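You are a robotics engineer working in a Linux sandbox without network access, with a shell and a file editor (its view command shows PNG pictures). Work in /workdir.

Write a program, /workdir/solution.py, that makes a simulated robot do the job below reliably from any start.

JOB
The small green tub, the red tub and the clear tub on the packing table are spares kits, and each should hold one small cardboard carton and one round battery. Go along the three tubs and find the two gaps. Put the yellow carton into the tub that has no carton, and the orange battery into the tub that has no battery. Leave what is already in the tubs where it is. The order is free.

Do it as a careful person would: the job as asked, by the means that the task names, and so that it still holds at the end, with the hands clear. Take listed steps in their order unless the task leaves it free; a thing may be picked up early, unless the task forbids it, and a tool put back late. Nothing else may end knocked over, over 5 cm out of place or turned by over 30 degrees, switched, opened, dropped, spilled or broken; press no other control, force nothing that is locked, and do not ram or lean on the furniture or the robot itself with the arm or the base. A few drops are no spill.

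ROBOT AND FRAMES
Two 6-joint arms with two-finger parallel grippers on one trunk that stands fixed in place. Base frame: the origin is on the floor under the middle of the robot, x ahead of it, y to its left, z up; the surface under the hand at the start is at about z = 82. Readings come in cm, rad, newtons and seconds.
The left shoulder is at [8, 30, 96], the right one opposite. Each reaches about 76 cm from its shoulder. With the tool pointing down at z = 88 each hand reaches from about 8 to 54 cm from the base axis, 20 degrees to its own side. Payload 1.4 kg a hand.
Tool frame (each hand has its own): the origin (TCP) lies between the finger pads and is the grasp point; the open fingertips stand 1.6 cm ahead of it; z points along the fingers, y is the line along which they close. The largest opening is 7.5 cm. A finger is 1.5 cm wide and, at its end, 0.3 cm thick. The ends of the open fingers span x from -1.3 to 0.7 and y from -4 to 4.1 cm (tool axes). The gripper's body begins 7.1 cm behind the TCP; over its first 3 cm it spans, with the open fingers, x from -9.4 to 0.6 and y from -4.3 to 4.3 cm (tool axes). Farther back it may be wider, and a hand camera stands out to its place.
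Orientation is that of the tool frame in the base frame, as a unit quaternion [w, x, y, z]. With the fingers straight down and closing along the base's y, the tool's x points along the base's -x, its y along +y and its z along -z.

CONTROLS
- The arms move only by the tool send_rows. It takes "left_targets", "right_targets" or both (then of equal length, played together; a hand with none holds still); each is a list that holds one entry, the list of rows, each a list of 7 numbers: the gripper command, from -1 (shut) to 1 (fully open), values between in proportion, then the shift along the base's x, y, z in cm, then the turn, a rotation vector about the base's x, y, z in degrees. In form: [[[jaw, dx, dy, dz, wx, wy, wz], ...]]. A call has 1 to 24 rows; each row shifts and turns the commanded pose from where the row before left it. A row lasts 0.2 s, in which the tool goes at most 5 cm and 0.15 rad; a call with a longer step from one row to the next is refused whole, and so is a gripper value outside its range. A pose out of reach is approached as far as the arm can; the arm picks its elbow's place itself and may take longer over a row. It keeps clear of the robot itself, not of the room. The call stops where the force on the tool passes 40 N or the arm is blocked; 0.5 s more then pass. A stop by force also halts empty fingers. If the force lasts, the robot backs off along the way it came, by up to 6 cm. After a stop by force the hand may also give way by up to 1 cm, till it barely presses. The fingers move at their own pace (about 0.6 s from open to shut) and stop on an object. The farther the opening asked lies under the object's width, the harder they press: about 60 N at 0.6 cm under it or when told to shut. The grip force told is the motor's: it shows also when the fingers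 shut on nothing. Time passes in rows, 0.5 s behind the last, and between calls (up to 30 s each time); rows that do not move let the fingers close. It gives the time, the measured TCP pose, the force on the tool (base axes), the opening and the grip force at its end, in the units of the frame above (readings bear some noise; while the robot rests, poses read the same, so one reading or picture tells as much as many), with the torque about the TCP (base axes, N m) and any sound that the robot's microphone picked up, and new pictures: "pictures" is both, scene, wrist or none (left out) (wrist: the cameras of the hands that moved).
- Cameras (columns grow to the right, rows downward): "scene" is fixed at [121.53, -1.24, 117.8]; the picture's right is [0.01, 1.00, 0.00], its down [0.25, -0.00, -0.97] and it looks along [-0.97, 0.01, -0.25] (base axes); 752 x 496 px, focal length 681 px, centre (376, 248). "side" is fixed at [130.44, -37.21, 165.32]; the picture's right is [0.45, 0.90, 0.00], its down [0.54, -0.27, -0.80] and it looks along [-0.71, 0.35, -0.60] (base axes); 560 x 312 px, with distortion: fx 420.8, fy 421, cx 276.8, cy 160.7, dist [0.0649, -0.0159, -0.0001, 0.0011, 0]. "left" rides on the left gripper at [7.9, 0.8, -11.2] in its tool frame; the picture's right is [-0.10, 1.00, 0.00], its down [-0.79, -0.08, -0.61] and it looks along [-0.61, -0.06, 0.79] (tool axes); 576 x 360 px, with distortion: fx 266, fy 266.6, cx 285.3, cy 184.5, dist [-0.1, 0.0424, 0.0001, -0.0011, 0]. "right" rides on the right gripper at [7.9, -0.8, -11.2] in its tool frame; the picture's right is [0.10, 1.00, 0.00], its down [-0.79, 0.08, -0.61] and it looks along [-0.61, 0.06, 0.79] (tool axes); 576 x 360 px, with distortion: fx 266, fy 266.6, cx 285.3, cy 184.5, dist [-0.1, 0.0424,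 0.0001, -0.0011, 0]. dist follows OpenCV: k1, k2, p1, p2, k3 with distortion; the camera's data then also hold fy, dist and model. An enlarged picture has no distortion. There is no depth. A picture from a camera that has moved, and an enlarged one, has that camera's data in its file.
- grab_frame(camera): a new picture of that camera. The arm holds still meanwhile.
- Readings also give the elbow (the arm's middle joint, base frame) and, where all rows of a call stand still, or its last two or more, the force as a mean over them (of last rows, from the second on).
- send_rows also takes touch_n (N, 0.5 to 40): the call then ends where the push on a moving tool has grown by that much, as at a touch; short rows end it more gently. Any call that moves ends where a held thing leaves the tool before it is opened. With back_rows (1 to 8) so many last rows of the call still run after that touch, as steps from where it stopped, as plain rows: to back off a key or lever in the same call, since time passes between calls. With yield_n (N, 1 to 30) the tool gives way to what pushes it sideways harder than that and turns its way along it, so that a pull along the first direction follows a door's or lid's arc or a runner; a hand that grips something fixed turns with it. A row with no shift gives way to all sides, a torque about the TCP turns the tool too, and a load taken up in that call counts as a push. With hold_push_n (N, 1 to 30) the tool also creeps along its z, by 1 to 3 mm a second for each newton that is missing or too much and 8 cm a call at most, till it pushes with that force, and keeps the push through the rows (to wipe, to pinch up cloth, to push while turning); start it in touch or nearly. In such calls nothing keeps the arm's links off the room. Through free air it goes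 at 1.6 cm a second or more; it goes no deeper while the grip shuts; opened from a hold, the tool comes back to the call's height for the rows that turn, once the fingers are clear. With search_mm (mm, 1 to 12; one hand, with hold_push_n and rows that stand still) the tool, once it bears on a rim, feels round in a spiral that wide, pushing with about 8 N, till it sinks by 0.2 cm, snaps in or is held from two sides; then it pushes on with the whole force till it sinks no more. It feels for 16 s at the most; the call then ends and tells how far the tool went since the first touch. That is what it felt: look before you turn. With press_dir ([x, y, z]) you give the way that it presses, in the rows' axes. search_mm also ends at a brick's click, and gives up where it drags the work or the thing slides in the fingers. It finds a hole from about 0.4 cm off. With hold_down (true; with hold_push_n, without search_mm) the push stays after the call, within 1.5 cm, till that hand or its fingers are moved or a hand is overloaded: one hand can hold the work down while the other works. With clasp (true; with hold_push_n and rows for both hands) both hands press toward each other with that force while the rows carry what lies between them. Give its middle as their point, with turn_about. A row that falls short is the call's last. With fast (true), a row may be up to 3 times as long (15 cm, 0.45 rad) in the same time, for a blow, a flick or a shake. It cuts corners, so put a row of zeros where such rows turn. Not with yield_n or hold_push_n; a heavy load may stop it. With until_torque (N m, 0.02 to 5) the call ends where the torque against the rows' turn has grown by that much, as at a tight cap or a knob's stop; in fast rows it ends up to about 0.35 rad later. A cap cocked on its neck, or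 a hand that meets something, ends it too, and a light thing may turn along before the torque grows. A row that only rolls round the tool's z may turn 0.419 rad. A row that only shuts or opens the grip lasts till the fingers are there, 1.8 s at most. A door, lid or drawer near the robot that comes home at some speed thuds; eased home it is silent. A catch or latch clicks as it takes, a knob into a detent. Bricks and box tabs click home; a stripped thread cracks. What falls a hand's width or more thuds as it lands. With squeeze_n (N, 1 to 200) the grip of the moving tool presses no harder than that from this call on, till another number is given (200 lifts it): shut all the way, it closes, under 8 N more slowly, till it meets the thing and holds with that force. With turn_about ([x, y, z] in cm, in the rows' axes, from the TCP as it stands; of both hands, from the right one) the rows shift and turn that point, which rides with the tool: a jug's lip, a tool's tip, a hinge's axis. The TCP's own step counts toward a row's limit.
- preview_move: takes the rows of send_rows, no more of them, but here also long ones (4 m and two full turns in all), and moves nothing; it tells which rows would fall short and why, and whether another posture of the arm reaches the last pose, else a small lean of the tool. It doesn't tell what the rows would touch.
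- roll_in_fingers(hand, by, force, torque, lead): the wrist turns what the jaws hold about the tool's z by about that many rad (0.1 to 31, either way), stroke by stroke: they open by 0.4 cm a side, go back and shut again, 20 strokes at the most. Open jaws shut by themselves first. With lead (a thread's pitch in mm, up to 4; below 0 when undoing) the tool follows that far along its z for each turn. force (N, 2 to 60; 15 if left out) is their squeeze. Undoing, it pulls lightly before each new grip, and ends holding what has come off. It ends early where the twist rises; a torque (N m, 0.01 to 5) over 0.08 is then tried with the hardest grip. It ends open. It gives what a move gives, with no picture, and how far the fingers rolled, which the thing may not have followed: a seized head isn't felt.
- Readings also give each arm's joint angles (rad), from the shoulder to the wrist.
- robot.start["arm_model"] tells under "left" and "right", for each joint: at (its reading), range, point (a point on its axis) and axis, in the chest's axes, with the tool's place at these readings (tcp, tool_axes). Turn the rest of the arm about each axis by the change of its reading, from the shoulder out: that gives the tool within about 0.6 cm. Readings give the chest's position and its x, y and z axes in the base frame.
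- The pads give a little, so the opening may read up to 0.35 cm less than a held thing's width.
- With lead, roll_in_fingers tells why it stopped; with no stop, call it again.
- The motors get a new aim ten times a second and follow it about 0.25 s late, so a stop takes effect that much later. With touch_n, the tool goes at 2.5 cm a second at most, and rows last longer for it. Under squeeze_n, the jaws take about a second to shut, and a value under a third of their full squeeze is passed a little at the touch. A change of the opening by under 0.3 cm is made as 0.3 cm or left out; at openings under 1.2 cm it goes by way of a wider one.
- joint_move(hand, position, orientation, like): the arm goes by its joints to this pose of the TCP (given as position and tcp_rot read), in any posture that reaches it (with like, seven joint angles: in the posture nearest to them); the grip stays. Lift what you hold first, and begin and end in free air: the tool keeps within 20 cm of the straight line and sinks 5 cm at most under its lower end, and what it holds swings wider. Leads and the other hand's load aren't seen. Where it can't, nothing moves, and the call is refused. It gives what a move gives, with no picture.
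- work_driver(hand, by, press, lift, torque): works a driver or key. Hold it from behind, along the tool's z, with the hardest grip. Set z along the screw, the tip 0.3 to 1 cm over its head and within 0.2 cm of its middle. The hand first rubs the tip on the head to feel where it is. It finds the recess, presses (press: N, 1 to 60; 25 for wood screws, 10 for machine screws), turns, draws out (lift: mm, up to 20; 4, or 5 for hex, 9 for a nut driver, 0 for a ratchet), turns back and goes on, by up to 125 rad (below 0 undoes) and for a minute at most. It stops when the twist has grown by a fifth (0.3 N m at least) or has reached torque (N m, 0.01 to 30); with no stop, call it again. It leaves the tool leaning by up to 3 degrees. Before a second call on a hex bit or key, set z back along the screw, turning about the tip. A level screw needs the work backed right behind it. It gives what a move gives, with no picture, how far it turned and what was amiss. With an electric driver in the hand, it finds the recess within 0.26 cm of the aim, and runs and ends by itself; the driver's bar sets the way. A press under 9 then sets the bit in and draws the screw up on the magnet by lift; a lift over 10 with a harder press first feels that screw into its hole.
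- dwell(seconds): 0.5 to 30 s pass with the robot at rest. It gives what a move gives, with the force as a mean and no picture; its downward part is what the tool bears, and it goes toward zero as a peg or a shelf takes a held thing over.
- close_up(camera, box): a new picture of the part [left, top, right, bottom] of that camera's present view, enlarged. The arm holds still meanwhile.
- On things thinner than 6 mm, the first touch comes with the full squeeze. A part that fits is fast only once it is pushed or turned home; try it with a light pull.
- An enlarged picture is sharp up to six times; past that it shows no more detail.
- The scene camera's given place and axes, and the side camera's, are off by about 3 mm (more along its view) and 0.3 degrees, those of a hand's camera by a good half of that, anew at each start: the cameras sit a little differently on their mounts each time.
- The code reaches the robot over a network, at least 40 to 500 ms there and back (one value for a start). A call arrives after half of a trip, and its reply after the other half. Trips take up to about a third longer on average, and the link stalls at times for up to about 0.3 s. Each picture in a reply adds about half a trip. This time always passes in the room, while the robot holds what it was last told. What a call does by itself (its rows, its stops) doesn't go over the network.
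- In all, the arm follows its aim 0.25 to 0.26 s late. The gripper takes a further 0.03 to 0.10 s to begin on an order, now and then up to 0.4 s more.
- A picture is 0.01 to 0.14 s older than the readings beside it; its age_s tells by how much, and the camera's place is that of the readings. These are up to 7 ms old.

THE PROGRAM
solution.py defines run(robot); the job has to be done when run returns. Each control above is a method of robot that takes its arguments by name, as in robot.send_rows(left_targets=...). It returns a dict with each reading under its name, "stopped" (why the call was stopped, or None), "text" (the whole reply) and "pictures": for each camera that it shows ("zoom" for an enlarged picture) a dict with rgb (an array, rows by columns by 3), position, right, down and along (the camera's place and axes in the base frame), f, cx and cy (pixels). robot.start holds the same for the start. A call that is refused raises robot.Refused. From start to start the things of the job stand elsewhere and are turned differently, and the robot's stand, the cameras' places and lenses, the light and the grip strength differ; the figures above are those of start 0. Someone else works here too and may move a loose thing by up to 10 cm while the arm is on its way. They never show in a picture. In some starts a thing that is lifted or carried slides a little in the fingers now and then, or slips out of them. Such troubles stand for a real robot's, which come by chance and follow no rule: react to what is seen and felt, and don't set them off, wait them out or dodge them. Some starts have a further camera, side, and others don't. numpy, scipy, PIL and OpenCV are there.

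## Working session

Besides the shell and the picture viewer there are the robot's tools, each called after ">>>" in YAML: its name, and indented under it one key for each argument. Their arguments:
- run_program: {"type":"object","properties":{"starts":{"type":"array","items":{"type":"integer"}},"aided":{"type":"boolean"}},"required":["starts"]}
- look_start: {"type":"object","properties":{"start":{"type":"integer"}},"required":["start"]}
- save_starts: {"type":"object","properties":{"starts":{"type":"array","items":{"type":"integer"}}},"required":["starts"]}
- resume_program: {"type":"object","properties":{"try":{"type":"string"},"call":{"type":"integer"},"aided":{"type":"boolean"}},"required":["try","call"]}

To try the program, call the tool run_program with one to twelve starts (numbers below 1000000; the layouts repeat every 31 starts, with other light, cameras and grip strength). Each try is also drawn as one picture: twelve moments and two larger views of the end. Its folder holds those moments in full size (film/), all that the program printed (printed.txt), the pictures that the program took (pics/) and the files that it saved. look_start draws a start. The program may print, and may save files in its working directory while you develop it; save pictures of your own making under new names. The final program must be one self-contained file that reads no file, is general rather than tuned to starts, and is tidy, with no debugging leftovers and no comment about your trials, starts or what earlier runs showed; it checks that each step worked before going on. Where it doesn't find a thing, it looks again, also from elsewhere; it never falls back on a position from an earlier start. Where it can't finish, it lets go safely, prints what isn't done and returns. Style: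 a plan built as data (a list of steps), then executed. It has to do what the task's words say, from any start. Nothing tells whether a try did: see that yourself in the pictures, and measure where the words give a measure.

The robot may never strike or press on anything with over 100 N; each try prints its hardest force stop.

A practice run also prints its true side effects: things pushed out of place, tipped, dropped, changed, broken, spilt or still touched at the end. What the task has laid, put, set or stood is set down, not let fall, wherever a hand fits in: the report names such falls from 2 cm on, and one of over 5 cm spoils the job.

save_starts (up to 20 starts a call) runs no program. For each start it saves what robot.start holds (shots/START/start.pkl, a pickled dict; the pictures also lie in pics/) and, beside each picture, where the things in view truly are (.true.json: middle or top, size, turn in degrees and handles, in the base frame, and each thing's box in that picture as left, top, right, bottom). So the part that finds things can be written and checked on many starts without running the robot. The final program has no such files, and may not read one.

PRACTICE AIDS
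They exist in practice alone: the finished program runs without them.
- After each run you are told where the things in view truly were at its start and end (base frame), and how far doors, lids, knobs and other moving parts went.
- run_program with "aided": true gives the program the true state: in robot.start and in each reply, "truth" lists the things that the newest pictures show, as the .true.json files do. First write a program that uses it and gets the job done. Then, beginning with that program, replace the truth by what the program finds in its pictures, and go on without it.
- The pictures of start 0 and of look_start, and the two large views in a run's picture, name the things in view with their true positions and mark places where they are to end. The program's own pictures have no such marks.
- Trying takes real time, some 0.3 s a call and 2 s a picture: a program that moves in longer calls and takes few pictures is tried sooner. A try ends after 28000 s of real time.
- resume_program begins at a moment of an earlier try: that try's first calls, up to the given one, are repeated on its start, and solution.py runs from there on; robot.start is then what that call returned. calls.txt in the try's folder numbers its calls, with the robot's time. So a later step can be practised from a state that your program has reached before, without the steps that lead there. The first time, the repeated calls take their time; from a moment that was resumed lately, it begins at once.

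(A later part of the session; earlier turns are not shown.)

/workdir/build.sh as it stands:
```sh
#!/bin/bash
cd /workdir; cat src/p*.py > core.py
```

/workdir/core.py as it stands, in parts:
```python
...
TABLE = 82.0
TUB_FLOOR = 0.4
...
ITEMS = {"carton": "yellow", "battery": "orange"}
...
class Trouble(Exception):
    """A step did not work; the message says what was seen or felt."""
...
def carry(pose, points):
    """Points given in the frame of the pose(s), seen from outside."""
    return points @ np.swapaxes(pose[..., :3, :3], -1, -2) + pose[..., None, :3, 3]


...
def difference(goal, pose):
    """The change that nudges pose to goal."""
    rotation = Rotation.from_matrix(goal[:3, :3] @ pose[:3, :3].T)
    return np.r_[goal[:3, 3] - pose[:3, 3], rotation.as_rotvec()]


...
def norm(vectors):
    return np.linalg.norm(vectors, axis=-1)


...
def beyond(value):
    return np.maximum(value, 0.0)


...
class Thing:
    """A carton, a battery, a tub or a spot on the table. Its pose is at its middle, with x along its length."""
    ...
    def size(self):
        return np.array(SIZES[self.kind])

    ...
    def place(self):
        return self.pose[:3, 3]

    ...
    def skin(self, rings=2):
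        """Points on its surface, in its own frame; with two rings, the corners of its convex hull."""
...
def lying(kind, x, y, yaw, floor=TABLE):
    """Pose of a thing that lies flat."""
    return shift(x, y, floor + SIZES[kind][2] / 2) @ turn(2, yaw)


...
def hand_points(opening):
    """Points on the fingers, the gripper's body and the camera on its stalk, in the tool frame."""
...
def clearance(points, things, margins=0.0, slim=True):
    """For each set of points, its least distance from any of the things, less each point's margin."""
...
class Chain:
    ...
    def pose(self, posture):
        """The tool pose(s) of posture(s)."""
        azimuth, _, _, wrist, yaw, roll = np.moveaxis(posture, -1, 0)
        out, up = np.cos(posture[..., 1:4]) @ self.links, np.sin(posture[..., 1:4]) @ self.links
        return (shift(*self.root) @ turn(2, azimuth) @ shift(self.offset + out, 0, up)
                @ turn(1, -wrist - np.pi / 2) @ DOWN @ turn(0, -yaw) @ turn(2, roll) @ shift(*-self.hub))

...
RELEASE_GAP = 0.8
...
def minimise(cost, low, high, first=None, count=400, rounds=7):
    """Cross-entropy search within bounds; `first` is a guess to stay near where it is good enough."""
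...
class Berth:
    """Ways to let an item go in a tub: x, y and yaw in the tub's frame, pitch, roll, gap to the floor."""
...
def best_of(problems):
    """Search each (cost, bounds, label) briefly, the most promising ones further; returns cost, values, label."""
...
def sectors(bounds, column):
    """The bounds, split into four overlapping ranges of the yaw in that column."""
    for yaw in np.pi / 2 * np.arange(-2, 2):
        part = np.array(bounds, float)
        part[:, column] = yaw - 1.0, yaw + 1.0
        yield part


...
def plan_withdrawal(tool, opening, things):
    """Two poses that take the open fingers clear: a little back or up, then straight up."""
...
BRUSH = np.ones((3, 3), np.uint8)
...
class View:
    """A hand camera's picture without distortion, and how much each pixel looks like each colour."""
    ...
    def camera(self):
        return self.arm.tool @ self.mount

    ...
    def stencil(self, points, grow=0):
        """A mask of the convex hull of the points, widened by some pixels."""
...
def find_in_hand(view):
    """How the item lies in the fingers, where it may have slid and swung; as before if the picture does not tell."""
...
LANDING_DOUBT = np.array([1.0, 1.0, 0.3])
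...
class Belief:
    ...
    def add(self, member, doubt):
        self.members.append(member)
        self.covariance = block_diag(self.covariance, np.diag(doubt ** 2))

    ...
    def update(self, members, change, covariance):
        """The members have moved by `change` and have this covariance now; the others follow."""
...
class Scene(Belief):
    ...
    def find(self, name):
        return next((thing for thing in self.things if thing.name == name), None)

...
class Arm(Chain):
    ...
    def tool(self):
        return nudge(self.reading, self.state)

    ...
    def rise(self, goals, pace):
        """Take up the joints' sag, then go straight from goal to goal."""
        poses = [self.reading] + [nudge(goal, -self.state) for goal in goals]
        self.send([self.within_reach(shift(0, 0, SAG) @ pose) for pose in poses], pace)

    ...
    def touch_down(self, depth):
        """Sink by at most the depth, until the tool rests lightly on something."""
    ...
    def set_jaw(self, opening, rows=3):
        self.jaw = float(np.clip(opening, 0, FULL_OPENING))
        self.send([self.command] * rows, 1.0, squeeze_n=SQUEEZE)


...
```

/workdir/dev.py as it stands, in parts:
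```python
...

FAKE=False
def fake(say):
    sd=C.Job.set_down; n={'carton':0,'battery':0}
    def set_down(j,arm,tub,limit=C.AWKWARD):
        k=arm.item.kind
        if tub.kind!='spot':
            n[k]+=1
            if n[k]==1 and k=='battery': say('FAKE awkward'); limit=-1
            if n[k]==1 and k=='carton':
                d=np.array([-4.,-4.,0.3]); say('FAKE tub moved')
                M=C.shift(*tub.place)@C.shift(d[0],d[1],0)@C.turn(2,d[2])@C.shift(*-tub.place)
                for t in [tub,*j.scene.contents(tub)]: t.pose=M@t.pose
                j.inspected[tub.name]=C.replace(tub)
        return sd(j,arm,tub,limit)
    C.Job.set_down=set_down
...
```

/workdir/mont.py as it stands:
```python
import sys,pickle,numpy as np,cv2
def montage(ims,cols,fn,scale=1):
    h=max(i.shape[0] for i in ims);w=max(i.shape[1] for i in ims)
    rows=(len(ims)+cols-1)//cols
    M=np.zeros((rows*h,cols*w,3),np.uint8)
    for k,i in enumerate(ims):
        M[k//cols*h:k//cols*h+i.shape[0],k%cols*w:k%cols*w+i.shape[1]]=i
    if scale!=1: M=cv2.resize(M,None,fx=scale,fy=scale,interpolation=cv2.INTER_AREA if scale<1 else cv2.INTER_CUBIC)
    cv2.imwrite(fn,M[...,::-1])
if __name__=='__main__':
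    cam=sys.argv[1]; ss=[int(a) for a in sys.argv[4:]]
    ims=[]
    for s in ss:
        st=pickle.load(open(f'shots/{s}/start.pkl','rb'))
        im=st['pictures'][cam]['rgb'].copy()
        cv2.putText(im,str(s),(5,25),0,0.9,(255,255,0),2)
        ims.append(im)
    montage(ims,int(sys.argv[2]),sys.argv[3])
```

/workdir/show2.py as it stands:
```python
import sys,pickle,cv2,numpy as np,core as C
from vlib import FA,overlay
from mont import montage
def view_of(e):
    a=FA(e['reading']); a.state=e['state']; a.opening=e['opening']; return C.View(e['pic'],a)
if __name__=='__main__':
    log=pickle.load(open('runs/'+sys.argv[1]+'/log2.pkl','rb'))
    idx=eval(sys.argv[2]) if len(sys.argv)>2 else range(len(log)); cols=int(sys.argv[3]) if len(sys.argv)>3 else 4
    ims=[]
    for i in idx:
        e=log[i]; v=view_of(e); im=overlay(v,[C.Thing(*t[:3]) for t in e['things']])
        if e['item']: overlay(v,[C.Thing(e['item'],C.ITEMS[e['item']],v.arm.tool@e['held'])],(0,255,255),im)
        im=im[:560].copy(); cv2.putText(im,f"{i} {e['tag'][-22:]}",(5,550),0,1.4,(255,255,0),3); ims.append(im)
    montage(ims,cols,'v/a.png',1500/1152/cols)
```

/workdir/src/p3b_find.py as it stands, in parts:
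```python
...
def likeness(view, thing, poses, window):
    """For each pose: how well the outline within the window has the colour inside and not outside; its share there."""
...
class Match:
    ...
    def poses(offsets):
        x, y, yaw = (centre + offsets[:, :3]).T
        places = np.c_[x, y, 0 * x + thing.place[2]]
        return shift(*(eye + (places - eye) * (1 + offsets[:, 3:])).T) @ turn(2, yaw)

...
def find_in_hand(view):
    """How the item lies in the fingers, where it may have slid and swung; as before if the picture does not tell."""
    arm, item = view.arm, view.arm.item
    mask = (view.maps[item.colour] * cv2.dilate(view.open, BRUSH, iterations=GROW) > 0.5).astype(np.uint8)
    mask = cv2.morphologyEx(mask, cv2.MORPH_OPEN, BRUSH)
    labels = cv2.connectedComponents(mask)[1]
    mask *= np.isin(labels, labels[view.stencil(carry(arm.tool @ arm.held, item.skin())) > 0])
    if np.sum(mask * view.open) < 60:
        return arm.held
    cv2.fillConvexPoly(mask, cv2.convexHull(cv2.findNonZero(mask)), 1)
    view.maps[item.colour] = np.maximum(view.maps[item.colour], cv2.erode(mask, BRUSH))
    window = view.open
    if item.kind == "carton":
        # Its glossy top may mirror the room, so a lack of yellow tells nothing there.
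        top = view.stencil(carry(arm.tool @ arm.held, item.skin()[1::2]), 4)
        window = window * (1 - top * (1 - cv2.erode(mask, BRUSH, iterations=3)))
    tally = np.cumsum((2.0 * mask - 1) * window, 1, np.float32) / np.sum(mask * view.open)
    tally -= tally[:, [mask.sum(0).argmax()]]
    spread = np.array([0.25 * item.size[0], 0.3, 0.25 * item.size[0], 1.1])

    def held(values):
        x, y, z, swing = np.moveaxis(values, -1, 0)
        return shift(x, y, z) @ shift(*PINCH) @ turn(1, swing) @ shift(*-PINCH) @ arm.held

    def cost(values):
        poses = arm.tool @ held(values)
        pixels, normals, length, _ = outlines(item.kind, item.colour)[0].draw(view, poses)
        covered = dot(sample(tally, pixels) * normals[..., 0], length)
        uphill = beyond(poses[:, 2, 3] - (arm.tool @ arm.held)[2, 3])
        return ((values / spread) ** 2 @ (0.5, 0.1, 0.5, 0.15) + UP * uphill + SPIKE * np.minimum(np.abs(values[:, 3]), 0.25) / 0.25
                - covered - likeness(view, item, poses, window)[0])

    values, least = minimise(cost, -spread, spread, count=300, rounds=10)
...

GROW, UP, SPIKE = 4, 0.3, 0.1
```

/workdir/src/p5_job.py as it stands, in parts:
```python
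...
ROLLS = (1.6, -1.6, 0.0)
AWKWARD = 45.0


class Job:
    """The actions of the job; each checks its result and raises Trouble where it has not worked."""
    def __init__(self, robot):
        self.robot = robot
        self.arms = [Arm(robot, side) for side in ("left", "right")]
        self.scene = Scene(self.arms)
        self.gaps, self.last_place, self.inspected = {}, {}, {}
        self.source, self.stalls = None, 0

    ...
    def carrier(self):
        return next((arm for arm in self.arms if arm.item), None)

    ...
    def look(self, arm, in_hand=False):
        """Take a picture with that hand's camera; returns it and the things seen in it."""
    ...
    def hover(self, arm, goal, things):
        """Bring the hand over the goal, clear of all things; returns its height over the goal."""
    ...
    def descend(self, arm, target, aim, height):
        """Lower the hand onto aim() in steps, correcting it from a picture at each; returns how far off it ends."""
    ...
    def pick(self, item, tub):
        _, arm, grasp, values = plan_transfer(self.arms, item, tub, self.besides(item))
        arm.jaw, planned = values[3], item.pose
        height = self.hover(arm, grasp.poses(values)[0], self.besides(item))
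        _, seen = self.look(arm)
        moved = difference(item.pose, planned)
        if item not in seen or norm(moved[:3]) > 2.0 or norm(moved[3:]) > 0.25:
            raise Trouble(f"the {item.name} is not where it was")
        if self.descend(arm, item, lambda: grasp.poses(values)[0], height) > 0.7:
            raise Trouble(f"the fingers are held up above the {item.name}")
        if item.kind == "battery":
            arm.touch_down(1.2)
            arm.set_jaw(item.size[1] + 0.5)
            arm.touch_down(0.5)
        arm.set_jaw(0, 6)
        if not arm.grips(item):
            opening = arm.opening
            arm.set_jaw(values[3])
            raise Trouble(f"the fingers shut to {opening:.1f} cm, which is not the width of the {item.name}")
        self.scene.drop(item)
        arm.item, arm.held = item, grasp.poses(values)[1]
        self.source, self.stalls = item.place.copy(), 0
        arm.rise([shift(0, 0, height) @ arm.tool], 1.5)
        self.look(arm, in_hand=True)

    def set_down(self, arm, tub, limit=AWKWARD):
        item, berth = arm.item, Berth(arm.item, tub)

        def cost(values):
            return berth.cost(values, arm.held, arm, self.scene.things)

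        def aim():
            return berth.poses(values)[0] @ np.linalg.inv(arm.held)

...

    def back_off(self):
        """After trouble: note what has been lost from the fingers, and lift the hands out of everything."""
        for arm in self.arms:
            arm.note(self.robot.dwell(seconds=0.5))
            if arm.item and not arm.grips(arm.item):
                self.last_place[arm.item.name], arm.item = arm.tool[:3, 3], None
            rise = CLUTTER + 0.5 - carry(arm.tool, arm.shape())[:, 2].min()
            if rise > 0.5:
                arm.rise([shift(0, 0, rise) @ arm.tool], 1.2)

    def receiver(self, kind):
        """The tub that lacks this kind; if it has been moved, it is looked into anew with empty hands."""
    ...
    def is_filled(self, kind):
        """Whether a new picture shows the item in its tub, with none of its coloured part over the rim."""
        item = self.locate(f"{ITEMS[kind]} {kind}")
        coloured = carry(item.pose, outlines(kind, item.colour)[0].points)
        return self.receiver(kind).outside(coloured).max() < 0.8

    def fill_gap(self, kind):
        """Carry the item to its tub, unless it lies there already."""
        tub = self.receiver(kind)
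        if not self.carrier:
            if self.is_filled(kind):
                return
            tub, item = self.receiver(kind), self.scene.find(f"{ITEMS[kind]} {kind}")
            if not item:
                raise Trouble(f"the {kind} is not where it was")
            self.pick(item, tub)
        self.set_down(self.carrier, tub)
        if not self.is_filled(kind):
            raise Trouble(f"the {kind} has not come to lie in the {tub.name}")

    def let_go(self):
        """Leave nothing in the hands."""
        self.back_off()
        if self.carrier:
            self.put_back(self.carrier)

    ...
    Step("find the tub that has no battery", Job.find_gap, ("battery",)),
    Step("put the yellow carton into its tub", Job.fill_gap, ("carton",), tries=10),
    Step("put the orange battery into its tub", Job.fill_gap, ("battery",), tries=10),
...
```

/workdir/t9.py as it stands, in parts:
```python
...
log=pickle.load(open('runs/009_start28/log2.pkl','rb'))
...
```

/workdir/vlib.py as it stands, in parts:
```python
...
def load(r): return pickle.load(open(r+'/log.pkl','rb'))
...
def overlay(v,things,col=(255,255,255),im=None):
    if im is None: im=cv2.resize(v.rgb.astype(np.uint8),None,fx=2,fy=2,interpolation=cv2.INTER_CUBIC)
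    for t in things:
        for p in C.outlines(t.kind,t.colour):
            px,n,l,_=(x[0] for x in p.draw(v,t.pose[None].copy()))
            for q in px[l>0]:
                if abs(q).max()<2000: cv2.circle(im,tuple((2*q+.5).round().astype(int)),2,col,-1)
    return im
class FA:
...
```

```bash
cd /workdir; python - <<'EOF'
def sub(fn,a,b):
    s=open(fn).read(); assert s.count(a)==1,(fn,a,s.count(a)); open(fn,'w').write(s.replace(a,b))
f='src/p3b_find.py'
sub(f,'iterations=GROW','iterations=4')
sub(f,'''GROW, UP, SPIKE = 4, 0.3, 0.1


''','')
sub(f,'''        uphill = beyond(poses[:, 2, 3] - (arm.tool @ arm.held)[2, 3])
        return ((values / spread) ** 2 @ (0.5, 0.1, 0.5, 0.15) + UP * uphill + SPIKE * np.minimum(np.abs(values[:, 3]), 0.25) / 0.25
                - covered - likeness(view, item, poses, window)[0])
''','''        # Most likely it has not swung at all, and it does not slide uphill.
        unlikely = ((values / spread) ** 2 @ (0.5, 0.1, 0.5, 0.15) + 0.4 * np.minimum(np.abs(values[:, 3]), 0.25)
                    + 0.45 * beyond(poses[:, 2, 3] - (arm.tool @ arm.held)[2, 3] - 0.25))
        return unlikely - covered - likeness(view, item, poses, window)[0]
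''')
f='src/p5_job.py'
s=open(f).read()
a=s.index('    def set_down('); b=s.index('    def back_off(')
s=s[:a]+'''    def set_down(self, arm, tub, leeway, limit=np.inf):
        """Lower the held item into the tub and let it go; it may be held up by the leeway before it is there."""
        item, berth = arm.item, Berth(arm.item, tub)

        def cost(values):
            return berth.cost(values, arm.held, arm, self.scene.things)

        def aim():
            return berth.poses(values)[0] @ np.linalg.inv(arm.held)

        planned, values, _ = best_of([(cost, part, None) for part in sectors(berth.bounds, 2)])
        if planned > limit:
            self.put_back(arm)
            raise Trouble(f"the {item.name} was held in a way that does not fit into the {tub.name}")
        height, first = self.hover(arm, aim(), self.scene.things), aim()
        self.look(arm, in_hand=True)
        values, adjusted = minimise(cost, *berth.bounds, values)
        change = difference(aim(), first)
        if adjusted > 1.3 * planned + 3 or norm(change[:3]) > 3.0 or norm(change[3:]) > 0.35:
            raise Trouble(f"the {item.name} or the {tub.name} has shifted")
        short = self.descend(arm, tub, aim, height)
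        if short > leeway:
            raise Trouble(f"the {item.name} is held up {short:.1f} cm before its place")
        room = clearance(carry(arm.tool, hand_points(item.size[1] + RELEASE_GAP)), self.scene.things)
        arm.touch_down(min(values[5] + 1.2, room + 0.3))
        arm.set_jaw(item.size[1] + RELEASE_GAP, 4)
        arm.item, item.pose = None, berth.poses(values)[1]
        self.scene.add(item, LANDING_DOUBT)
        self.last_place[item.name] = item.place.copy()
        arm.rise(plan_withdrawal(arm.tool, arm.jaw, self.scene.things), 0.8)

    def put_back(self, arm):
        """Set the held item down on the table where it was taken from."""
        self.set_down(arm, Thing("spot", "", lying("spot", *self.source[:2], 0, TABLE - TUB_FLOOR)), 3.5)

'''+s[b:]
open(f,'w').write(s)
sub(f,'self.source, self.stalls = None, 0','self.source, self.leeways = None, []')
sub(f,'self.source, self.stalls = item.place.copy(), 0','self.source, self.leeways = item.place.copy(), list(LEEWAYS)')
sub(f,'AWKWARD = 45.0\n','''AWKWARD = 45.0
# How far above its place an item may come to rest and be let go, for each try at setting it down with one hold.
LEEWAYS = (1.0, 1.9, 1.9)
''')
sub(f,'''        tub = self.receiver(kind)
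        if not self.carrier:
            if self.is_filled(kind):
                return
            tub, item = self.receiver(kind), self.scene.find(f"{ITEMS[kind]} {kind}")
            if not item:
                raise Trouble(f"the {kind} is not where it was")
            self.pick(item, tub)
        self.set_down(self.carrier, tub)
''','''        if self.carrier and (self.carrier.item.kind != kind or not self.leeways):
            self.let_go()
        tub = self.receiver(kind)
        if not self.carrier:
            if self.is_filled(kind):
                return
            tub, item = self.receiver(kind), self.scene.find(f"{ITEMS[kind]} {kind}")
            if not item:
                raise Trouble(f"the {kind} is not where it was")
            self.pick(item, tub)
        self.set_down(self.carrier, tub, self.leeways.pop(0), AWKWARD)
''')
s=open(f).read(); open(f,'w').write(s.replace('tries=10','tries=12'))
f='dev.py'
sub(f,'def set_down(j,arm,tub,limit=C.AWKWARD):','def set_down(j,arm,tub,leeway,limit=np.inf):')
sub(f,'sd(j,arm,tub,limit)','sd(j,arm,tub,leeway,limit)')
EOF
./build.sh; sed -i 's/^if len(sys.argv)>1: C.GROW.*$//' t26.py; python t26.py; python t10.py 007 2>&1 | cut -c1-330; cut -c1-150 runs/013_start43/events.txt | awk '$1>135' | grep -E "PRINT|FAKE|held|best_of|LOOK.*(inspect|locate)"
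```

```text
 10s17:21b f+1.3 h-0.9 sw24; 10s17:22b f+1.5 h-0.5 sw0; 10s17:26b f+1.2 h-0.3 sw0; 10s17:30b f+1.0 h-0.2 sw-1; 10s17:34b f+1.1 h-0.1 sw-0; 11s41:21b f+0.6 h-0.9 sw7; 11s43:12c f+0.7 h-1.0 sw-0; 11s44:20b f+0.9 h-0.0 sw-58; 11s44:26b f+2.5 h-0.8 sw0; 11s44:28b f+1.9 h-0.7 sw0;
carton 55 rms [0.25, 0.27, 0.56] median [0.15, 0.13, 0.49]
battery 65 rms [0.57, 0.36, 0.62] median [0.18, 0.18, 0.48]
 142.7    held change [-0.01 -0.    0.02] [0. 0. 0.] opening 2.76
 142.7 PRINT Trouble: the yellow carton or the green tub has shifted
 148.7    best_of cost 0.1 [-0.37 -2.66 -3.23 -0.   -0.    0.1 ]
 156.1    held change [ 0.07 -0.1  -0.03] [0. 1. 0.] opening 2.76
 178.3 LOOK 18 r fill_gap>receiver>inspect tool [ 58.67 -11.65  98.33] err [-0.02 -0.96 -0.28] [-3.1  3.8  0.2] ['green tub', 'red tub', 'yellow carto
 192.3 LOOK 19 r fill_gap>receiver>inspect tool [56.95 -8.15 98.29] err [-0.37 -0.   -0.55] [-2.   4.6  0.9] ['green tub', 'yellow carton', 'blue batt
 206.0 LOOK 20 r fill_gap>locate tool [50.66 -6.42 99.19] err [ 0.27 -0.77 -0.48] [-3.   3.6 -0.9] ['green tub', 'red tub', 'yellow carton', 'orange b
 206.0    best_of cost 1.8 [-0.25  0.36 -0.06  4.44  1.21 -0.01  1.57 -0.01 -0.5   0.1 ]
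 243.9    held change [ 0.08 -0.02 -0.03] [ 0. -2.  0.] opening 2.73
 243.9    best_of cost 2.1 [ 1.41 -0.    1.54  0.   -0.54  0.1 ]
 254.2    held change [0.51 0.01 0.12] [0. 7. 0.] opening 2.69
 283.5 LOOK 28 r fill_gap>locate tool [ 58.45 -11.38  99.39] err [-0.29 -0.53 -0.17] [-3.2  3.9 -0.7] ['green tub', 'red tub', 'yellow carton', 'blue 
 296.9 LOOK 29 r fill_gap>locate tool [58.04 -8.33 97.39] err [-0.45  0.24 -0.69] [-1.4  4.4  0. ] ['green tub', 'yellow carton', 'blue battery']
 296.9 PRINT Done: put the yellow carton into its tub
 308.8 LOOK 30 l fill_gap>locate tool [49.93 11.06 99.95] err [0.01 1.21 0.19] [-1.  -1.6  1.5] ['green tub', 'red tub', 'yellow carton', 'orange batt
 308.8    best_of cost 6.4 [-0.52  0.52 -0.09  2.68  3.92 -1.53  1.48 -0.38 -0.8   0.53]
 347.2    held change [ 0.1   0.03 -0.  ] [0. 3. 0.] opening 1.29
 347.2 FAKE awkward
 347.2    best_of cost 4.8 [ 4.63  1.4   1.65 -0.17 -0.71  0.99]
 347.2    best_of cost 0.1 [ 1.14 -1.58  2.56 -0.    0.    0.1 ]
 359.4    held change [-0.04  0.08 -0.07] [-0.  5.  0.] opening 1.29
 359.4 PRINT Trouble: the orange battery or the spot has shifted
 363.7    best_of cost 4.6 [ 4.39  1.15  1.79 -0.23 -0.69  0.85]
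 371.5    held change [-0.06 -0.1   0.  ] [ 0.  1. -0.] opening 1.29
 398.4 LOOK 39 l fill_gap>locate tool [62.11 15.5  96.74] err [0.2  0.65 0.26] [-1.7 -0.4  1.7] ['green tub', 'red tub', 'orange battery', 'blue carto
 398.4 PRINT Done: put the orange battery into its tub
 413.6 LOOK 40 r fill_gap>locate tool [ 59.62 -12.63  99.4 ] err [-0.12 -0.91 -0.26] [-3.2  3.7 -0.1] ['green tub', 'red tub', 'yellow carton', 'orang
 413.6 PRINT Done: see that the yellow carton is still in its tub
 424.5 PRINT Done: move the hands clear
```

```bash
cd /workdir; python - <<'EOF'
def sub(fn,a,b):
    s=open(fn).read(); assert s.count(a)==1,(fn,a,s.count(a)); open(fn,'w').write(s.replace(a,b))
sub('src/p5_job.py','''        values, adjusted = minimise(cost, *berth.bounds, values)
''','''        values, adjusted = minimise(lambda trial: cost(trial) + (trial - values) ** 2 @ RELUCTANCE, *berth.bounds, values)
''')
sub('src/p5_job.py','''AWKWARD = 45.0
''','''AWKWARD = 45.0
RELUCTANCE = np.array([0.1, 0.1, 3.0, 1.0, 1.0, 0.0])
''')
EOF
./build.sh; cat t12.py
```

```text
import sys,pickle,cv2,numpy as np,core as C
from show2 import view_of
ims=[]
for r,idx in(('010_start17',(20,21,22,34,35)),('010_start6',None),('010_start30',None)):
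  log=pickle.load(open(f'runs/{r}/log2.pkl','rb'))
  for i in idx or [i for i,e in enumerate(log) if e['in_hand'] and e['item']=='battery']:
    e=log[i]; v=view_of(e); x0,y0,x1,y1=245,100,330,240
    a=cv2.resize((255*(v.rgb[y0:y1,x0:x1]/255)**.7).astype(np.uint8),None,fx=2,fy=2,interpolation=cv2.INTER_CUBIC)
    m=np.dstack([v.maps['orange'],v.maps['clear'],1-v.open])[y0:y1,x0:x1]; m=cv2.resize((m*255).astype(np.uint8),None,fx=2,fy=2)
    b=a.copy()
    for p in C.outlines('battery','orange'):
        px,n,l,_=(x[0] for x in p.draw(v,(v.arm.tool@e['held'])[None]))
        for q in px[l>0]: cv2.circle(b,tuple((2*(q-(x0,y0))+.5).round().astype(int)),1,(0,255,255) if p.colour=='orange' else (255,255,255),-1)
    ims.append(np.vstack([a,b,m]))
cv2.imwrite('v/a.png',np.hstack(ims)[...,::-1])
```

```bash
cd /workdir; ls runs | grep -E "^00[5-9]" | tr '\n' ' '; python - <<'EOF'
import pickle,glob,numpy as np
for r in sorted(glob.glob('runs/00[5-7]_start*/log.pkl')):
    L=pickle.load(open(r,'rb'))
    if r.endswith('007_start23/log.pkl'):
        print(); print(L[0].keys())
        for i,e in enumerate(L):
            t=[(x['centre'],x.get('tilt'),x.get('foot_top_z')) for x in (e.get('truth') or []) if x['name']=='valve carton' and x['centre'][2]>84]
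            print(i,e['tag'],e['side'],e.get('item'),t)
EOF
```

```text
005_start0 005_start22 006_start26 006_start29 007_start1 007_start14 007_start20 007_start23 007_start28 007_start36 007_start53 007_start6 008_start1 008_start28 009_start28 
dict_keys(['tag', 'side', 'pic', 'W', 'other'])
0 start_scene None None []
1 start_side None None []
2 survey left None []
3 survey left None []
4 survey right None []
5 survey right None []
6 pick_hover right None []
7 pick_near right None []
8 pick_down right None []
9 lifted right carton [([48.8, -14.0, 86.2], 40, [82.7, 89.8])]
10 place_hover right carton [([62.9, -9.7, 85.9], 47, [82.0, 89.7])]
11 place_near right carton [([63.0, -9.6, 85.8], 46, [82.0, 89.7])]
12 place_down right carton []
```

```bash
cd /workdir; python - <<'EOF'
import pickle,glob,numpy as np
L=pickle.load(open('runs/007_start23/log.pkl','rb'))
print({k:(v if k not in('pic','truth','W') else type(v)) for k,v in L[9].items()})
print(L[8].keys())
EOF
cat t9.py | head -30
```

```text
{'tag': 'lifted', 'side': 'right', 'pic': <class 'dict'>, 'reading': array([[ 1.34998650e-01, -9.87040130e-01, -8.67591324e-02,
         4.91300000e+01],
       [-8.67233328e-01, -1.60054399e-01,  4.71475285e-01,
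        -1.46700000e+01],
       [-4.79251207e-01,  1.15918841e-02, -8.77601224e-01,
         8.94500000e+01],
       [ 0.00000000e+00,  0.00000000e+00,  0.00000000e+00,
         1.00000000e+00]]), 'opening': 2.71, 'W': <class 'dict'>, 'held': array([[-0.87768859, -0.        , -0.47923141, -0.48628321],
       [ 0.        ,  1.        ,  0.        ,  0.        ],
       [ 0.47923141, -0.        , -0.87768859,  1.56120746],
       [ 0.        ,  0.        ,  0.        ,  1.        ]]), 'item': 'carton', 'truth': <class 'list'>, 'other': [(array([[-9.999980e-01,  0.000000e+00, -1.999998e-03,  3.030000e+01],
       [ 0.000000e+00,  1.000000e+00,  0.000000e+00,  3.593000e+01],
       [ 1.999998e-03,  0.000000e+00, -9.999980e-01,  9.585000e+01],
       [ 0.000000e+00,  0.000000e+00,  0.000000e+00,  1.000000e+00]]), 0.0), (array([[ 1.34998650e-01, -9.87040130e-01, -8.67591324e-02,
         4.91300000e+01],
       [-8.67233328e-01, -1.60054399e-01,  4.71475285e-01,
        -1.46700000e+01],
       [-4.79251207e-01,  1.15918841e-02, -8.77601224e-01,
         8.94500000e+01],
       [ 0.00000000e+00,  0.00000000e+00,  0.00000000e+00,
         1.00000000e+00]]), 2.71)]}
dict_keys(['tag', 'side', 'pic', 'reading', 'opening', 'W', 'held', 'item', 'truth', 'other'])
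import sys,pickle,cv2,numpy as np,core as C
from show2 import view_of
from mont import montage
log=pickle.load(open('runs/009_start28/log2.pkl','rb'))
ims=[]
for i,box,col in((13,(220,90,380,310),'yellow'),(5,(200,30,360,250),'blue'),(24,(30,120,330,340),'blue'),(24,(230,130,350,280),'orange')):
    v=view_of(log[i]); x0,y0,x1,y1=box
    a=v.rgb[y0:y1,x0:x1].astype(np.uint8); m=(v.maps[col]*255)[y0:y1,x0:x1].astype(np.uint8)
    ims.append(cv2.resize(np.vstack([a,np.dstack([m]*3)]),None,fx=2,fy=2))
    if i==13: print(v.rgb[205:290:6,298].round().tolist())
    if i==5: print(v.rgb[120,262:330:6].round().tolist())
h=max(i.shape[0] for i in ims)
cv2.imwrite('v/a.png',np.hstack([np.pad(i,((0,h-i.shape[0]),(0,4),(0,0))) for i in ims])[...,::-1])
```

```bash
cd /workdir; cat > t27.py <<'EOF'
import pickle,glob,cv2,numpy as np,core as C
from vlib import FA,overlay
np.set_printoptions(precision=2,suppress=True)
ims=[]; m=C.minimise; last={}
def mm(cost,*a,**k):
    r=m(cost,*a,**k); last.update(r=r,cost=cost); return r
C.minimise=mm
L=pickle.load(open('runs/007_start23/log.pkl','rb')); held=L[9]['held']
for i in (9,10,11):
    e=L[i]; a=FA(e['reading']); a.opening=e['opening']; v=C.View(e['pic'],a); raw=v.maps['yellow'].copy()
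    a.item=C.Thing('carton','yellow',np.eye(4)); a.held=held; held=C.find_in_hand(v)
    z=C.carry(a.tool@held,a.item.skin())[:,2]; print(i,last['r'],'ptp',np.ptp(z))
    for sw in np.arange(-1,1.01,.2):
        f=last['cost']; r=m(f,[-1.9,-.3,-1.9,sw-.01],[1.9,.3,1.9,sw+.01]); print('   %.1f %.2f'%(sw,r[1]),r[0][[0,2]],end='')
    print()
    im=cv2.resize((255*(v.rgb/255)**.7).astype(np.uint8),None,fx=2,fy=2); overlay(v,[C.Thing('carton','yellow',a.tool@a.held)],(255,255,255),im);overlay(v,[C.Thing('carton','yellow',a.tool@held)],(0,255,255),im)
    m2=cv2.resize((np.dstack([raw,0*v.open,1-v.open])*255).astype(np.uint8),None,fx=2,fy=2)
    ims+=[im[100:560,450:700],m2[100:560,450:700]]
cv2.imwrite('v/a.png',np.hstack(ims)[...,::-1])
EOF
python t27.py
```

```text
9 (array([-0.55, -0.1 ,  0.04,  0.04]), -1.7475572575086709) ptp 3.1437354128217123
   -1.0 -0.93 [-0.18  0.26]   -0.8 -1.05 [-0.32  0.37]   -0.6 -0.96 [-0.56  0.02]   -0.4 -0.99 [-0.92  0.51]   -0.2 -1.23 [-0.81  0.3 ]   -0.0 -1.69 [-0.69  0.37]   0.2 -1.68 [-0.35  0.28]   0.4 -1.67 [-0.01  0.44]   0.6 -1.54 [0.36 0.97]   0.8 -1.45 [0.41 0.23]   1.0 -1.27 [0.04 0.38]
10 (array([ 0.22, -0.02, -0.14,  0.06]), -1.792951559196403) ptp 4.162509863428738
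   -1.0 -0.99 [0.27 0.44]   -0.8 -1.03 [0.2  0.52]   -0.6 -1.04 [-0.07  0.51]   -0.4 -1.17 [-0.12  0.25]   -0.2 -1.38 [ 0.07 -0.08]   -0.0 -1.79 [ 0.22 -0.32]   0.2 -1.74 [0.37 0.22]   0.4 -1.67 [0.67 0.08]   0.6 -1.55 [1.03 0.45]   0.8 -1.45 [0.67 0.17]   1.0 -1.13 [0.1  0.26]
11 (array([ 0.12,  0.01, -0.02,  0.01]), -1.8397498842298754) ptp 4.144299316987173
   -1.0 -0.95 [0.11 0.51]   -0.8 -0.93 [-0.07 -0.04]   -0.6 -1.00 [-0.23  0.46]   -0.4 -1.18 [-0.29  0.35]   -0.2 -1.40 [-0.14  0.21]   -0.0 -1.84 [ 0.12 -0.07]   0.2 -1.78 [0.33 0.28]   0.4 -1.65 [0.74 0.34]   0.6 -1.45 [1.07 0.88]   0.8 -1.41 [0.55 0.25]   1.0 -1.04 [-0.26  0.15]
```

View /workdir/v/a.png

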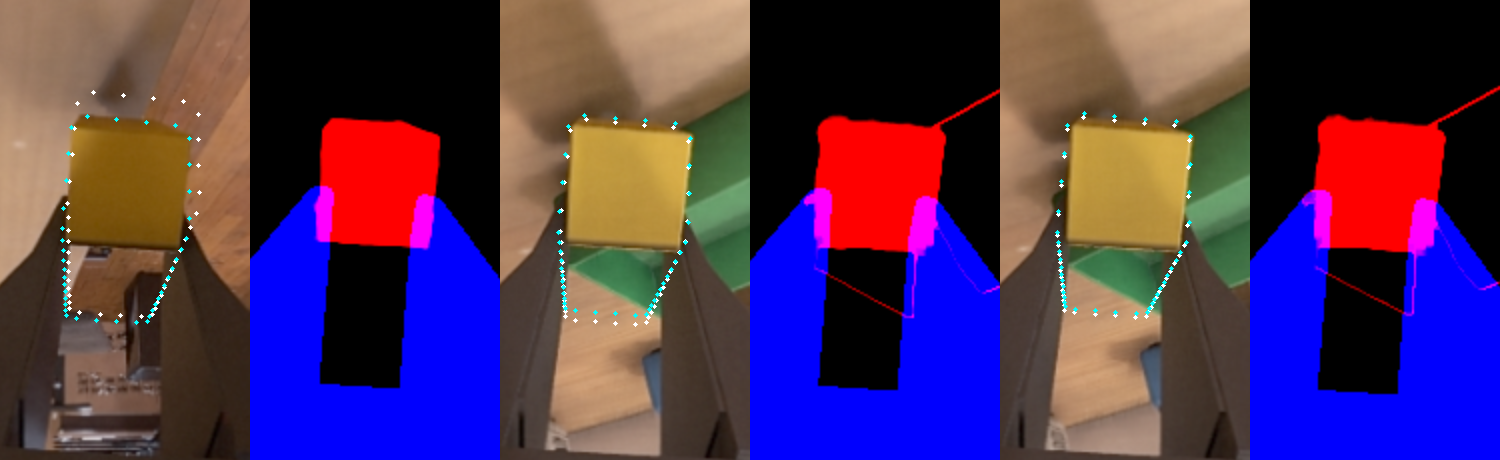

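```bash
cd /workdir; cat > t28.py <<'EOF'
import sys,pickle,glob,cv2,numpy as np,core as C,os
from show2 import view_of
from vlib import overlay
H=pickle.load(open('/tmp/hand.pkl','rb'))
H+=[('009_start28',i,e) for i,e in enumerate(pickle.load(open('runs/009_start28/log2.pkl','rb'))) if e['in_hand']]
R=[]
for run,i,e in H:
    if e['item']!='carton': continue
    v=view_of(e); a=v.arm; it=C.Thing('carton','yellow',a.tool@e['held'])
    top=v.stencil(C.carry(it.pose,it.skin()[1::2]))*v.open
    fr=(top*v.maps['yellow']).sum()/(top.sum()+1); up=it.pose[:3,2]; ray=v.camera[:3,3]-(it.place+1.4*up); g=np.degrees(np.arcsin(up@ray/C.norm(ray)))
    R.append((fr,run,i,g,v,it))
R.sort(key=lambda r:r[0]); print([(round(float(r[0]),2),r[1][4:],r[2],round(r[3])) for r in R[:16]]); print(sorted(round(r[3]) for r in R))
ims=[]
for fr,run,i,g,v,it in R[:8]:
    im=cv2.resize((255*(v.rgb/255)**.7).astype(np.uint8),None,fx=2,fy=2); overlay(v,[it],(0,255,255),im)
    m2=cv2.resize((np.dstack([v.maps['yellow'],0*v.open,1-v.open])*255).astype(np.uint8),None,fx=2,fy=2)
    ims.append(np.vstack([im[150:520,480:670],m2[150:520,480:670]]))
cv2.imwrite('v/a.png',np.hstack(ims)[...,::-1])
EOF
python t28.py
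```

```text
[(0.0, 'start6', 13, 16), (0.01, 'start47', 12, 18), (0.07, 'start33', 12, 28), (0.09, 'start53', 24, 21), (0.12, 'start22', 13, 16), (0.15, 'start35', 12, 29), (0.24, 'start14', 12, 35), (0.24, 'start25', 13, 18), (0.28, 'start41', 12, 26), (0.37, 'start42', 11, 24), (0.44, 'start53', 13, 28), (0.45, 'start40', 12, 21), (0.52, 'start44', 12, 15), (0.54, 'start25', 14, 18), (0.54, 'start35', 11, 32), (0.57, 'start14', 11, 32)]
[2, 13, 14, 15, 15, 16, 16, 16, 17, 18, 18, 18, 18, 18, 18, 18, 18, 19, 19, 19, 19, 19, 21, 21, 21, 21, 23, 23, 24, 25, 26, 27, 27, 27, 28, 28, 28, 28, 28, 28, 29, 29, 29, 31, 31, 31, 31, 32, 32, 32, 32, 33, 33, 34, 35, 36, 38, 44]
```

View /workdir/v/a.png

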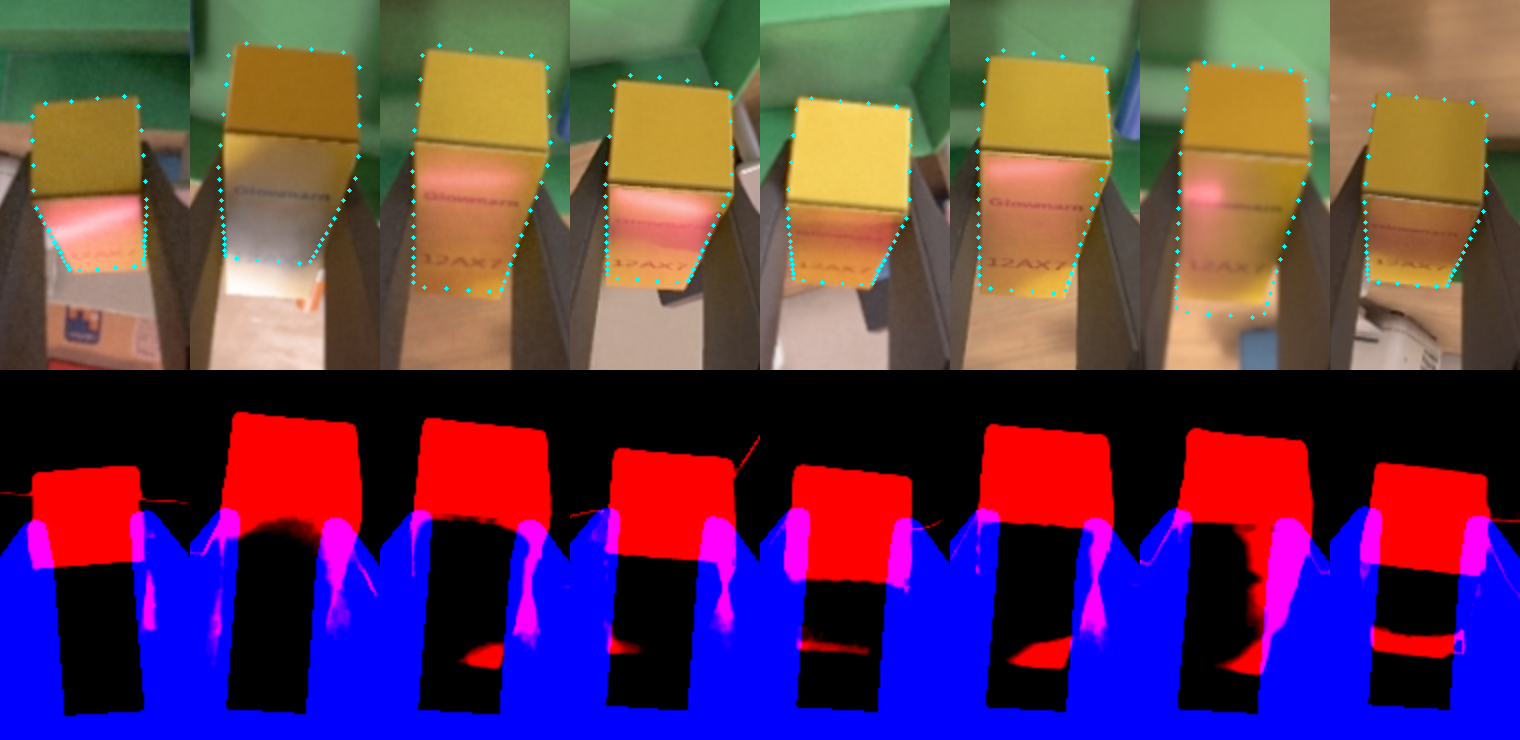

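```bash
cd /workdir; python - <<'EOF'
def sub(fn,a,b):
    s=open(fn).read(); assert s.count(a)==1,(fn,a,s.count(a)); open(fn,'w').write(s.replace(a,b))
sub('src/p3b_find.py','''        # Its glossy top may mirror the room, so a lack of yellow tells nothing there.
        top = view.stencil(carry(arm.tool @ arm.held, item.skin()[1::2]), 4)
        window = window * (1 - top * (1 - cv2.erode(mask, BRUSH, iterations=3)))
''','''        # Its glossy top may mirror the room, so a lack of yellow tells nothing where that place is bright.
        top = view.stencil(carry(arm.tool @ arm.held, item.skin()[1::2]), 4)
        red = view.rgb[..., 0]
        top *= cv2.dilate(red, BRUSH, iterations=2) > 0.7 * np.median(red[mask > 0])
        window = window * (1 - top * (1 - cv2.erode(mask, BRUSH, iterations=3)))
''')
EOF
./build.sh; python t26.py; python t27.py | grep ptp
```

```text
 10s17:21b f+1.3 h-0.9 sw24; 10s17:22b f+1.5 h-0.5 sw0; 10s17:26b f+1.2 h-0.3 sw0; 10s17:30b f+1.0 h-0.2 sw-1; 10s17:34b f+1.1 h-0.1 sw-0; 11s41:21b f+0.6 h-0.9 sw7; 11s44:20b f+0.9 h-0.0 sw-58; 11s44:26b f+2.5 h-0.8 sw0; 11s44:28b f+1.9 h-0.7 sw0;
carton 55 rms [0.25, 0.25, 0.57] median [0.16, 0.15, 0.49]
battery 65 rms [0.57, 0.36, 0.62] median [0.18, 0.18, 0.48]
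9 (array([-0.06, -0.11,  0.26,  0.35]), -1.675654463462212) ptp 5.20349381873217
10 (array([ 0.29, -0.05,  0.01,  0.1 ]), -1.8799528609964762) ptp 6.311180140676981
11 (array([ 0.11,  0.07, -0.03,  0.  ]), -1.925227529044718) ptp 6.245758462101463
```

```bash
cd /workdir; sed 's/^FAKE=False/FAKE=True/' dev.py > solution.py; python -c "import core"
```

```text
(no output)
```

>>> run_program:
  starts: [53,54]
  aided: true

```text
start 53: the program ran to its end; ended at 625 s after 340 calls; force stops 0; side effects: none; picture: runs/014_start53/film.png
truly, at the start (base frame, cm): valve carton middle [55.1, -9.2, 83.4], turned 111.0 degrees; finished badge tub middle [68.8, -13.9, 83.7], turned -112.0 degrees; rechargeable cell middle [58.6, 5.9, 82.7], turned 125.0 degrees; weak valve tub middle [71.0, 5.0, 84.0], turned 90.0 degrees; postal scale on button middle [58.7, -29.5, 85.6], slid to -0.0 (shut 0.0, open 0.2); postal scale tare button middle [58.7, -44.5, 85.6], slid to -0.0 (shut 0.0, open 0.2); rechargeable cell middle [64.6, 20.0, 83.1], turned 90.0 degrees; postal scale middle [68.0, -37.0, 83.7], turned -90.0 degrees; food box middle [69.0, 20.0, 85.0], turned -180.0 degrees; rechargeable cell middle [67.7, -16.7, 83.1], turned -112.0 degrees; scale pan middle [71.5, -37.0, 86.6], slid to -0.0 (shut -0.2, open 0.8); valve carton middle [71.5, 20.0, 83.8], turned 90.0 degrees; packed mailer middle [61.0, -62.0, 83.5], turned -86.0 degrees; valve carton middle [68.5, 5.0, 83.8], turned 90.0 degrees; stationery drawer middle [67.2, -58.7, 69.8], slid to 0.0 (shut 0.0, open 33.6); badge drawer middle [67.2, 58.7, 69.8], slid to 0.0 (shut 0.0, open 33.6)
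truly, at the end (base frame, cm): valve carton middle [69.3, -13.0, 83.8], turned 71.0 degrees; finished badge tub middle [68.9, -13.9, 83.7], turned -111.0 degrees; rechargeable cell middle [68.1, 7.9, 83.1], turned 86.0 degrees; weak valve tub middle [70.6, 5.7, 84.0], turned 89.0 degrees; postal scale on button middle [58.7, -29.5, 85.6], slid to -0.0 (shut 0.0, open 0.2); postal scale tare button middle [58.7, -44.5, 85.6], slid to -0.0 (shut 0.0, open 0.2); postal scale middle [68.0, -37.0, 83.7], turned -90.0 degrees; rechargeable cell middle [64.6, 20.0, 83.1], turned 90.0 degrees; scale pan middle [71.5, -37.0, 86.6], slid to -0.0 (shut -0.2, open 0.8); packed mailer middle [61.0, -62.0, 83.5], turned -86.0 degrees; rechargeable cell middle [67.9, -16.7, 83.1], turned -111.0 degrees; food box middle [69.0, 20.0, 85.0], turned -180.0 degrees
truly, parts that move: postal scale on button slides from 0 (shut) to 2 (open) mm: -0 at the start, -0 to -0 on the way, -0 at the end; postal scale tare button slides from 0 (shut) to 2 (open) mm: -0 at the start, -0 to -0 on the way, -0 at the end; scale pan slides from -2 (shut) to 8 (open) mm: -0 at the start, -0 to -0 on the way, -0 at the end; stationery drawer slides from 0 (shut) to 336 (open) mm: 0 at the start, 0 to 0 on the way, 0 at the end; badge drawer slides from 0 (shut) to 336 (open) mm: 0 at the start, 0 to 0 on the way, 0 at the end; mailer drawer slides from 0 (shut) to 336 (open) mm: 0 at the start, 0 to 0 on the way, 0 at the end; upper die slides from -2 (shut) to 57 (open) mm: 55 at the start, 55 to 55 on the way, 55 at the end; badge press lever turns from 55 (shut) to 0 (open) degrees: 55 at the start, 55 to 55 on the way, 55 at the end
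127s Trouble: the yellow carton or the green tub has shifted
373s Trouble: the orange battery was held in a way that does not fit into the red tub
457s Trouble: stopped in row 6 (left hand): the held thing left the tool; the commanded pose is now the measured one
504s Trouble: stopped in row 4 (left hand): the held thing left the tool; the commanded pose is now the measured one
looks 59 real 1723

start 54: the program ran to its end; ended at 524 s after 275 calls; force stops 0; side effects: none; picture: runs/014_start54/film.png
truly, at the start (base frame, cm): valve carton middle [49.1, -13.4, 83.4], turned 9.0 degrees; finished badge tub middle [63.7, -7.5, 83.7], turned 75.0 degrees; rechargeable cell middle [51.5, 18.9, 82.7], turned -33.0 degrees; weak valve tub middle [71.0, 10.0, 84.0], turned 90.0 degrees; postal scale on button middle [58.7, -24.5, 85.6], slid to -0.0 (shut 0.0, open 0.2); postal scale tare button middle [58.7, -39.5, 85.6], slid to -0.0 (shut 0.0, open 0.2); rechargeable cell middle [64.6, 25.0, 83.1], turned 90.0 degrees; postal scale middle [68.0, -32.0, 83.7], turned -90.0 degrees; food box middle [69.0, 25.0, 85.0], turned -180.0 degrees; scale pan middle [71.5, -32.0, 86.6], slid to -0.0 (shut -0.2, open 0.8); valve carton middle [71.5, 25.0, 83.8], turned 90.0 degrees; packed mailer middle [61.0, -57.0, 83.5], turned -86.0 degrees; valve carton middle [68.5, 10.0, 83.8], turned 90.0 degrees; rechargeable cell middle [64.5, -4.6, 83.1], turned 75.0 degrees; stationery drawer middle [67.2, -53.7, 69.8], slid to 0.0 (shut 0.0, open 33.6); mailer drawer middle [67.2, 5.0, 69.8], slid to 0.0 (shut 0.0, open 33.6)
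truly, at the end (base frame, cm): valve carton middle [63.6, -9.3, 83.8], turned -104.0 degrees; finished badge tub middle [63.8, -7.5, 83.7], turned 75.0 degrees; rechargeable cell middle [67.8, 13.0, 83.1], turned -84.0 degrees; weak valve tub middle [71.0, 10.0, 84.0], turned 90.0 degrees; postal scale tare button middle [58.7, -39.5, 85.6], slid to -0.0 (shut 0.0, open 0.2); postal scale on button middle [58.7, -24.5, 85.6], slid to -0.0 (shut 0.0, open 0.2); rechargeable cell middle [64.6, 25.0, 83.1], turned 90.0 degrees; postal scale middle [68.0, -32.0, 83.7], turned -90.0 degrees; packed mailer middle [61.0, -57.0, 83.5], turned -86.0 degrees; food box middle [69.0, 25.0, 85.0], turned -180.0 degrees; scale pan middle [71.5, -32.0, 86.6], slid to -0.0 (shut -0.2, open 0.8); valve carton middle [71.5, 25.0, 83.8], turned 90.0 degrees
truly, parts that move: postal scale on button slides from 0 (shut) to 2 (open) mm: -0 at the start, -0 to -0 on the way, -0 at the end; postal scale tare button slides from 0 (shut) to 2 (open) mm: -0 at the start, -0 to -0 on the way, -0 at the end; scale pan slides from -2 (shut) to 8 (open) mm: -0 at the start, -0 to -0 on the way, -0 at the end; stationery drawer slides from 0 (shut) to 336 (open) mm: 0 at the start, 0 to 0 on the way, 0 at the end; mailer drawer slides from 0 (shut) to 336 (open) mm: 0 at the start, 0 to 0 on the way, 0 at the end; upper die slides from -2 (shut) to 57 (open) mm: 55 at the start, 55 to 55 on the way, 55 at the end; sealer arm turns from 14 (shut) to 0 (open) degrees: 14 at the start, 14 to 14 on the way, 14 at the end; badge press lever turns from 55 (shut) to 0 (open) degrees: 55 at the start, 55 to 55 on the way, 55 at the end
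140s Trouble: the green tub is not where it was
367s Trouble: the orange battery was held in a way that does not fit into the red tub
looks 53 real 1470
```

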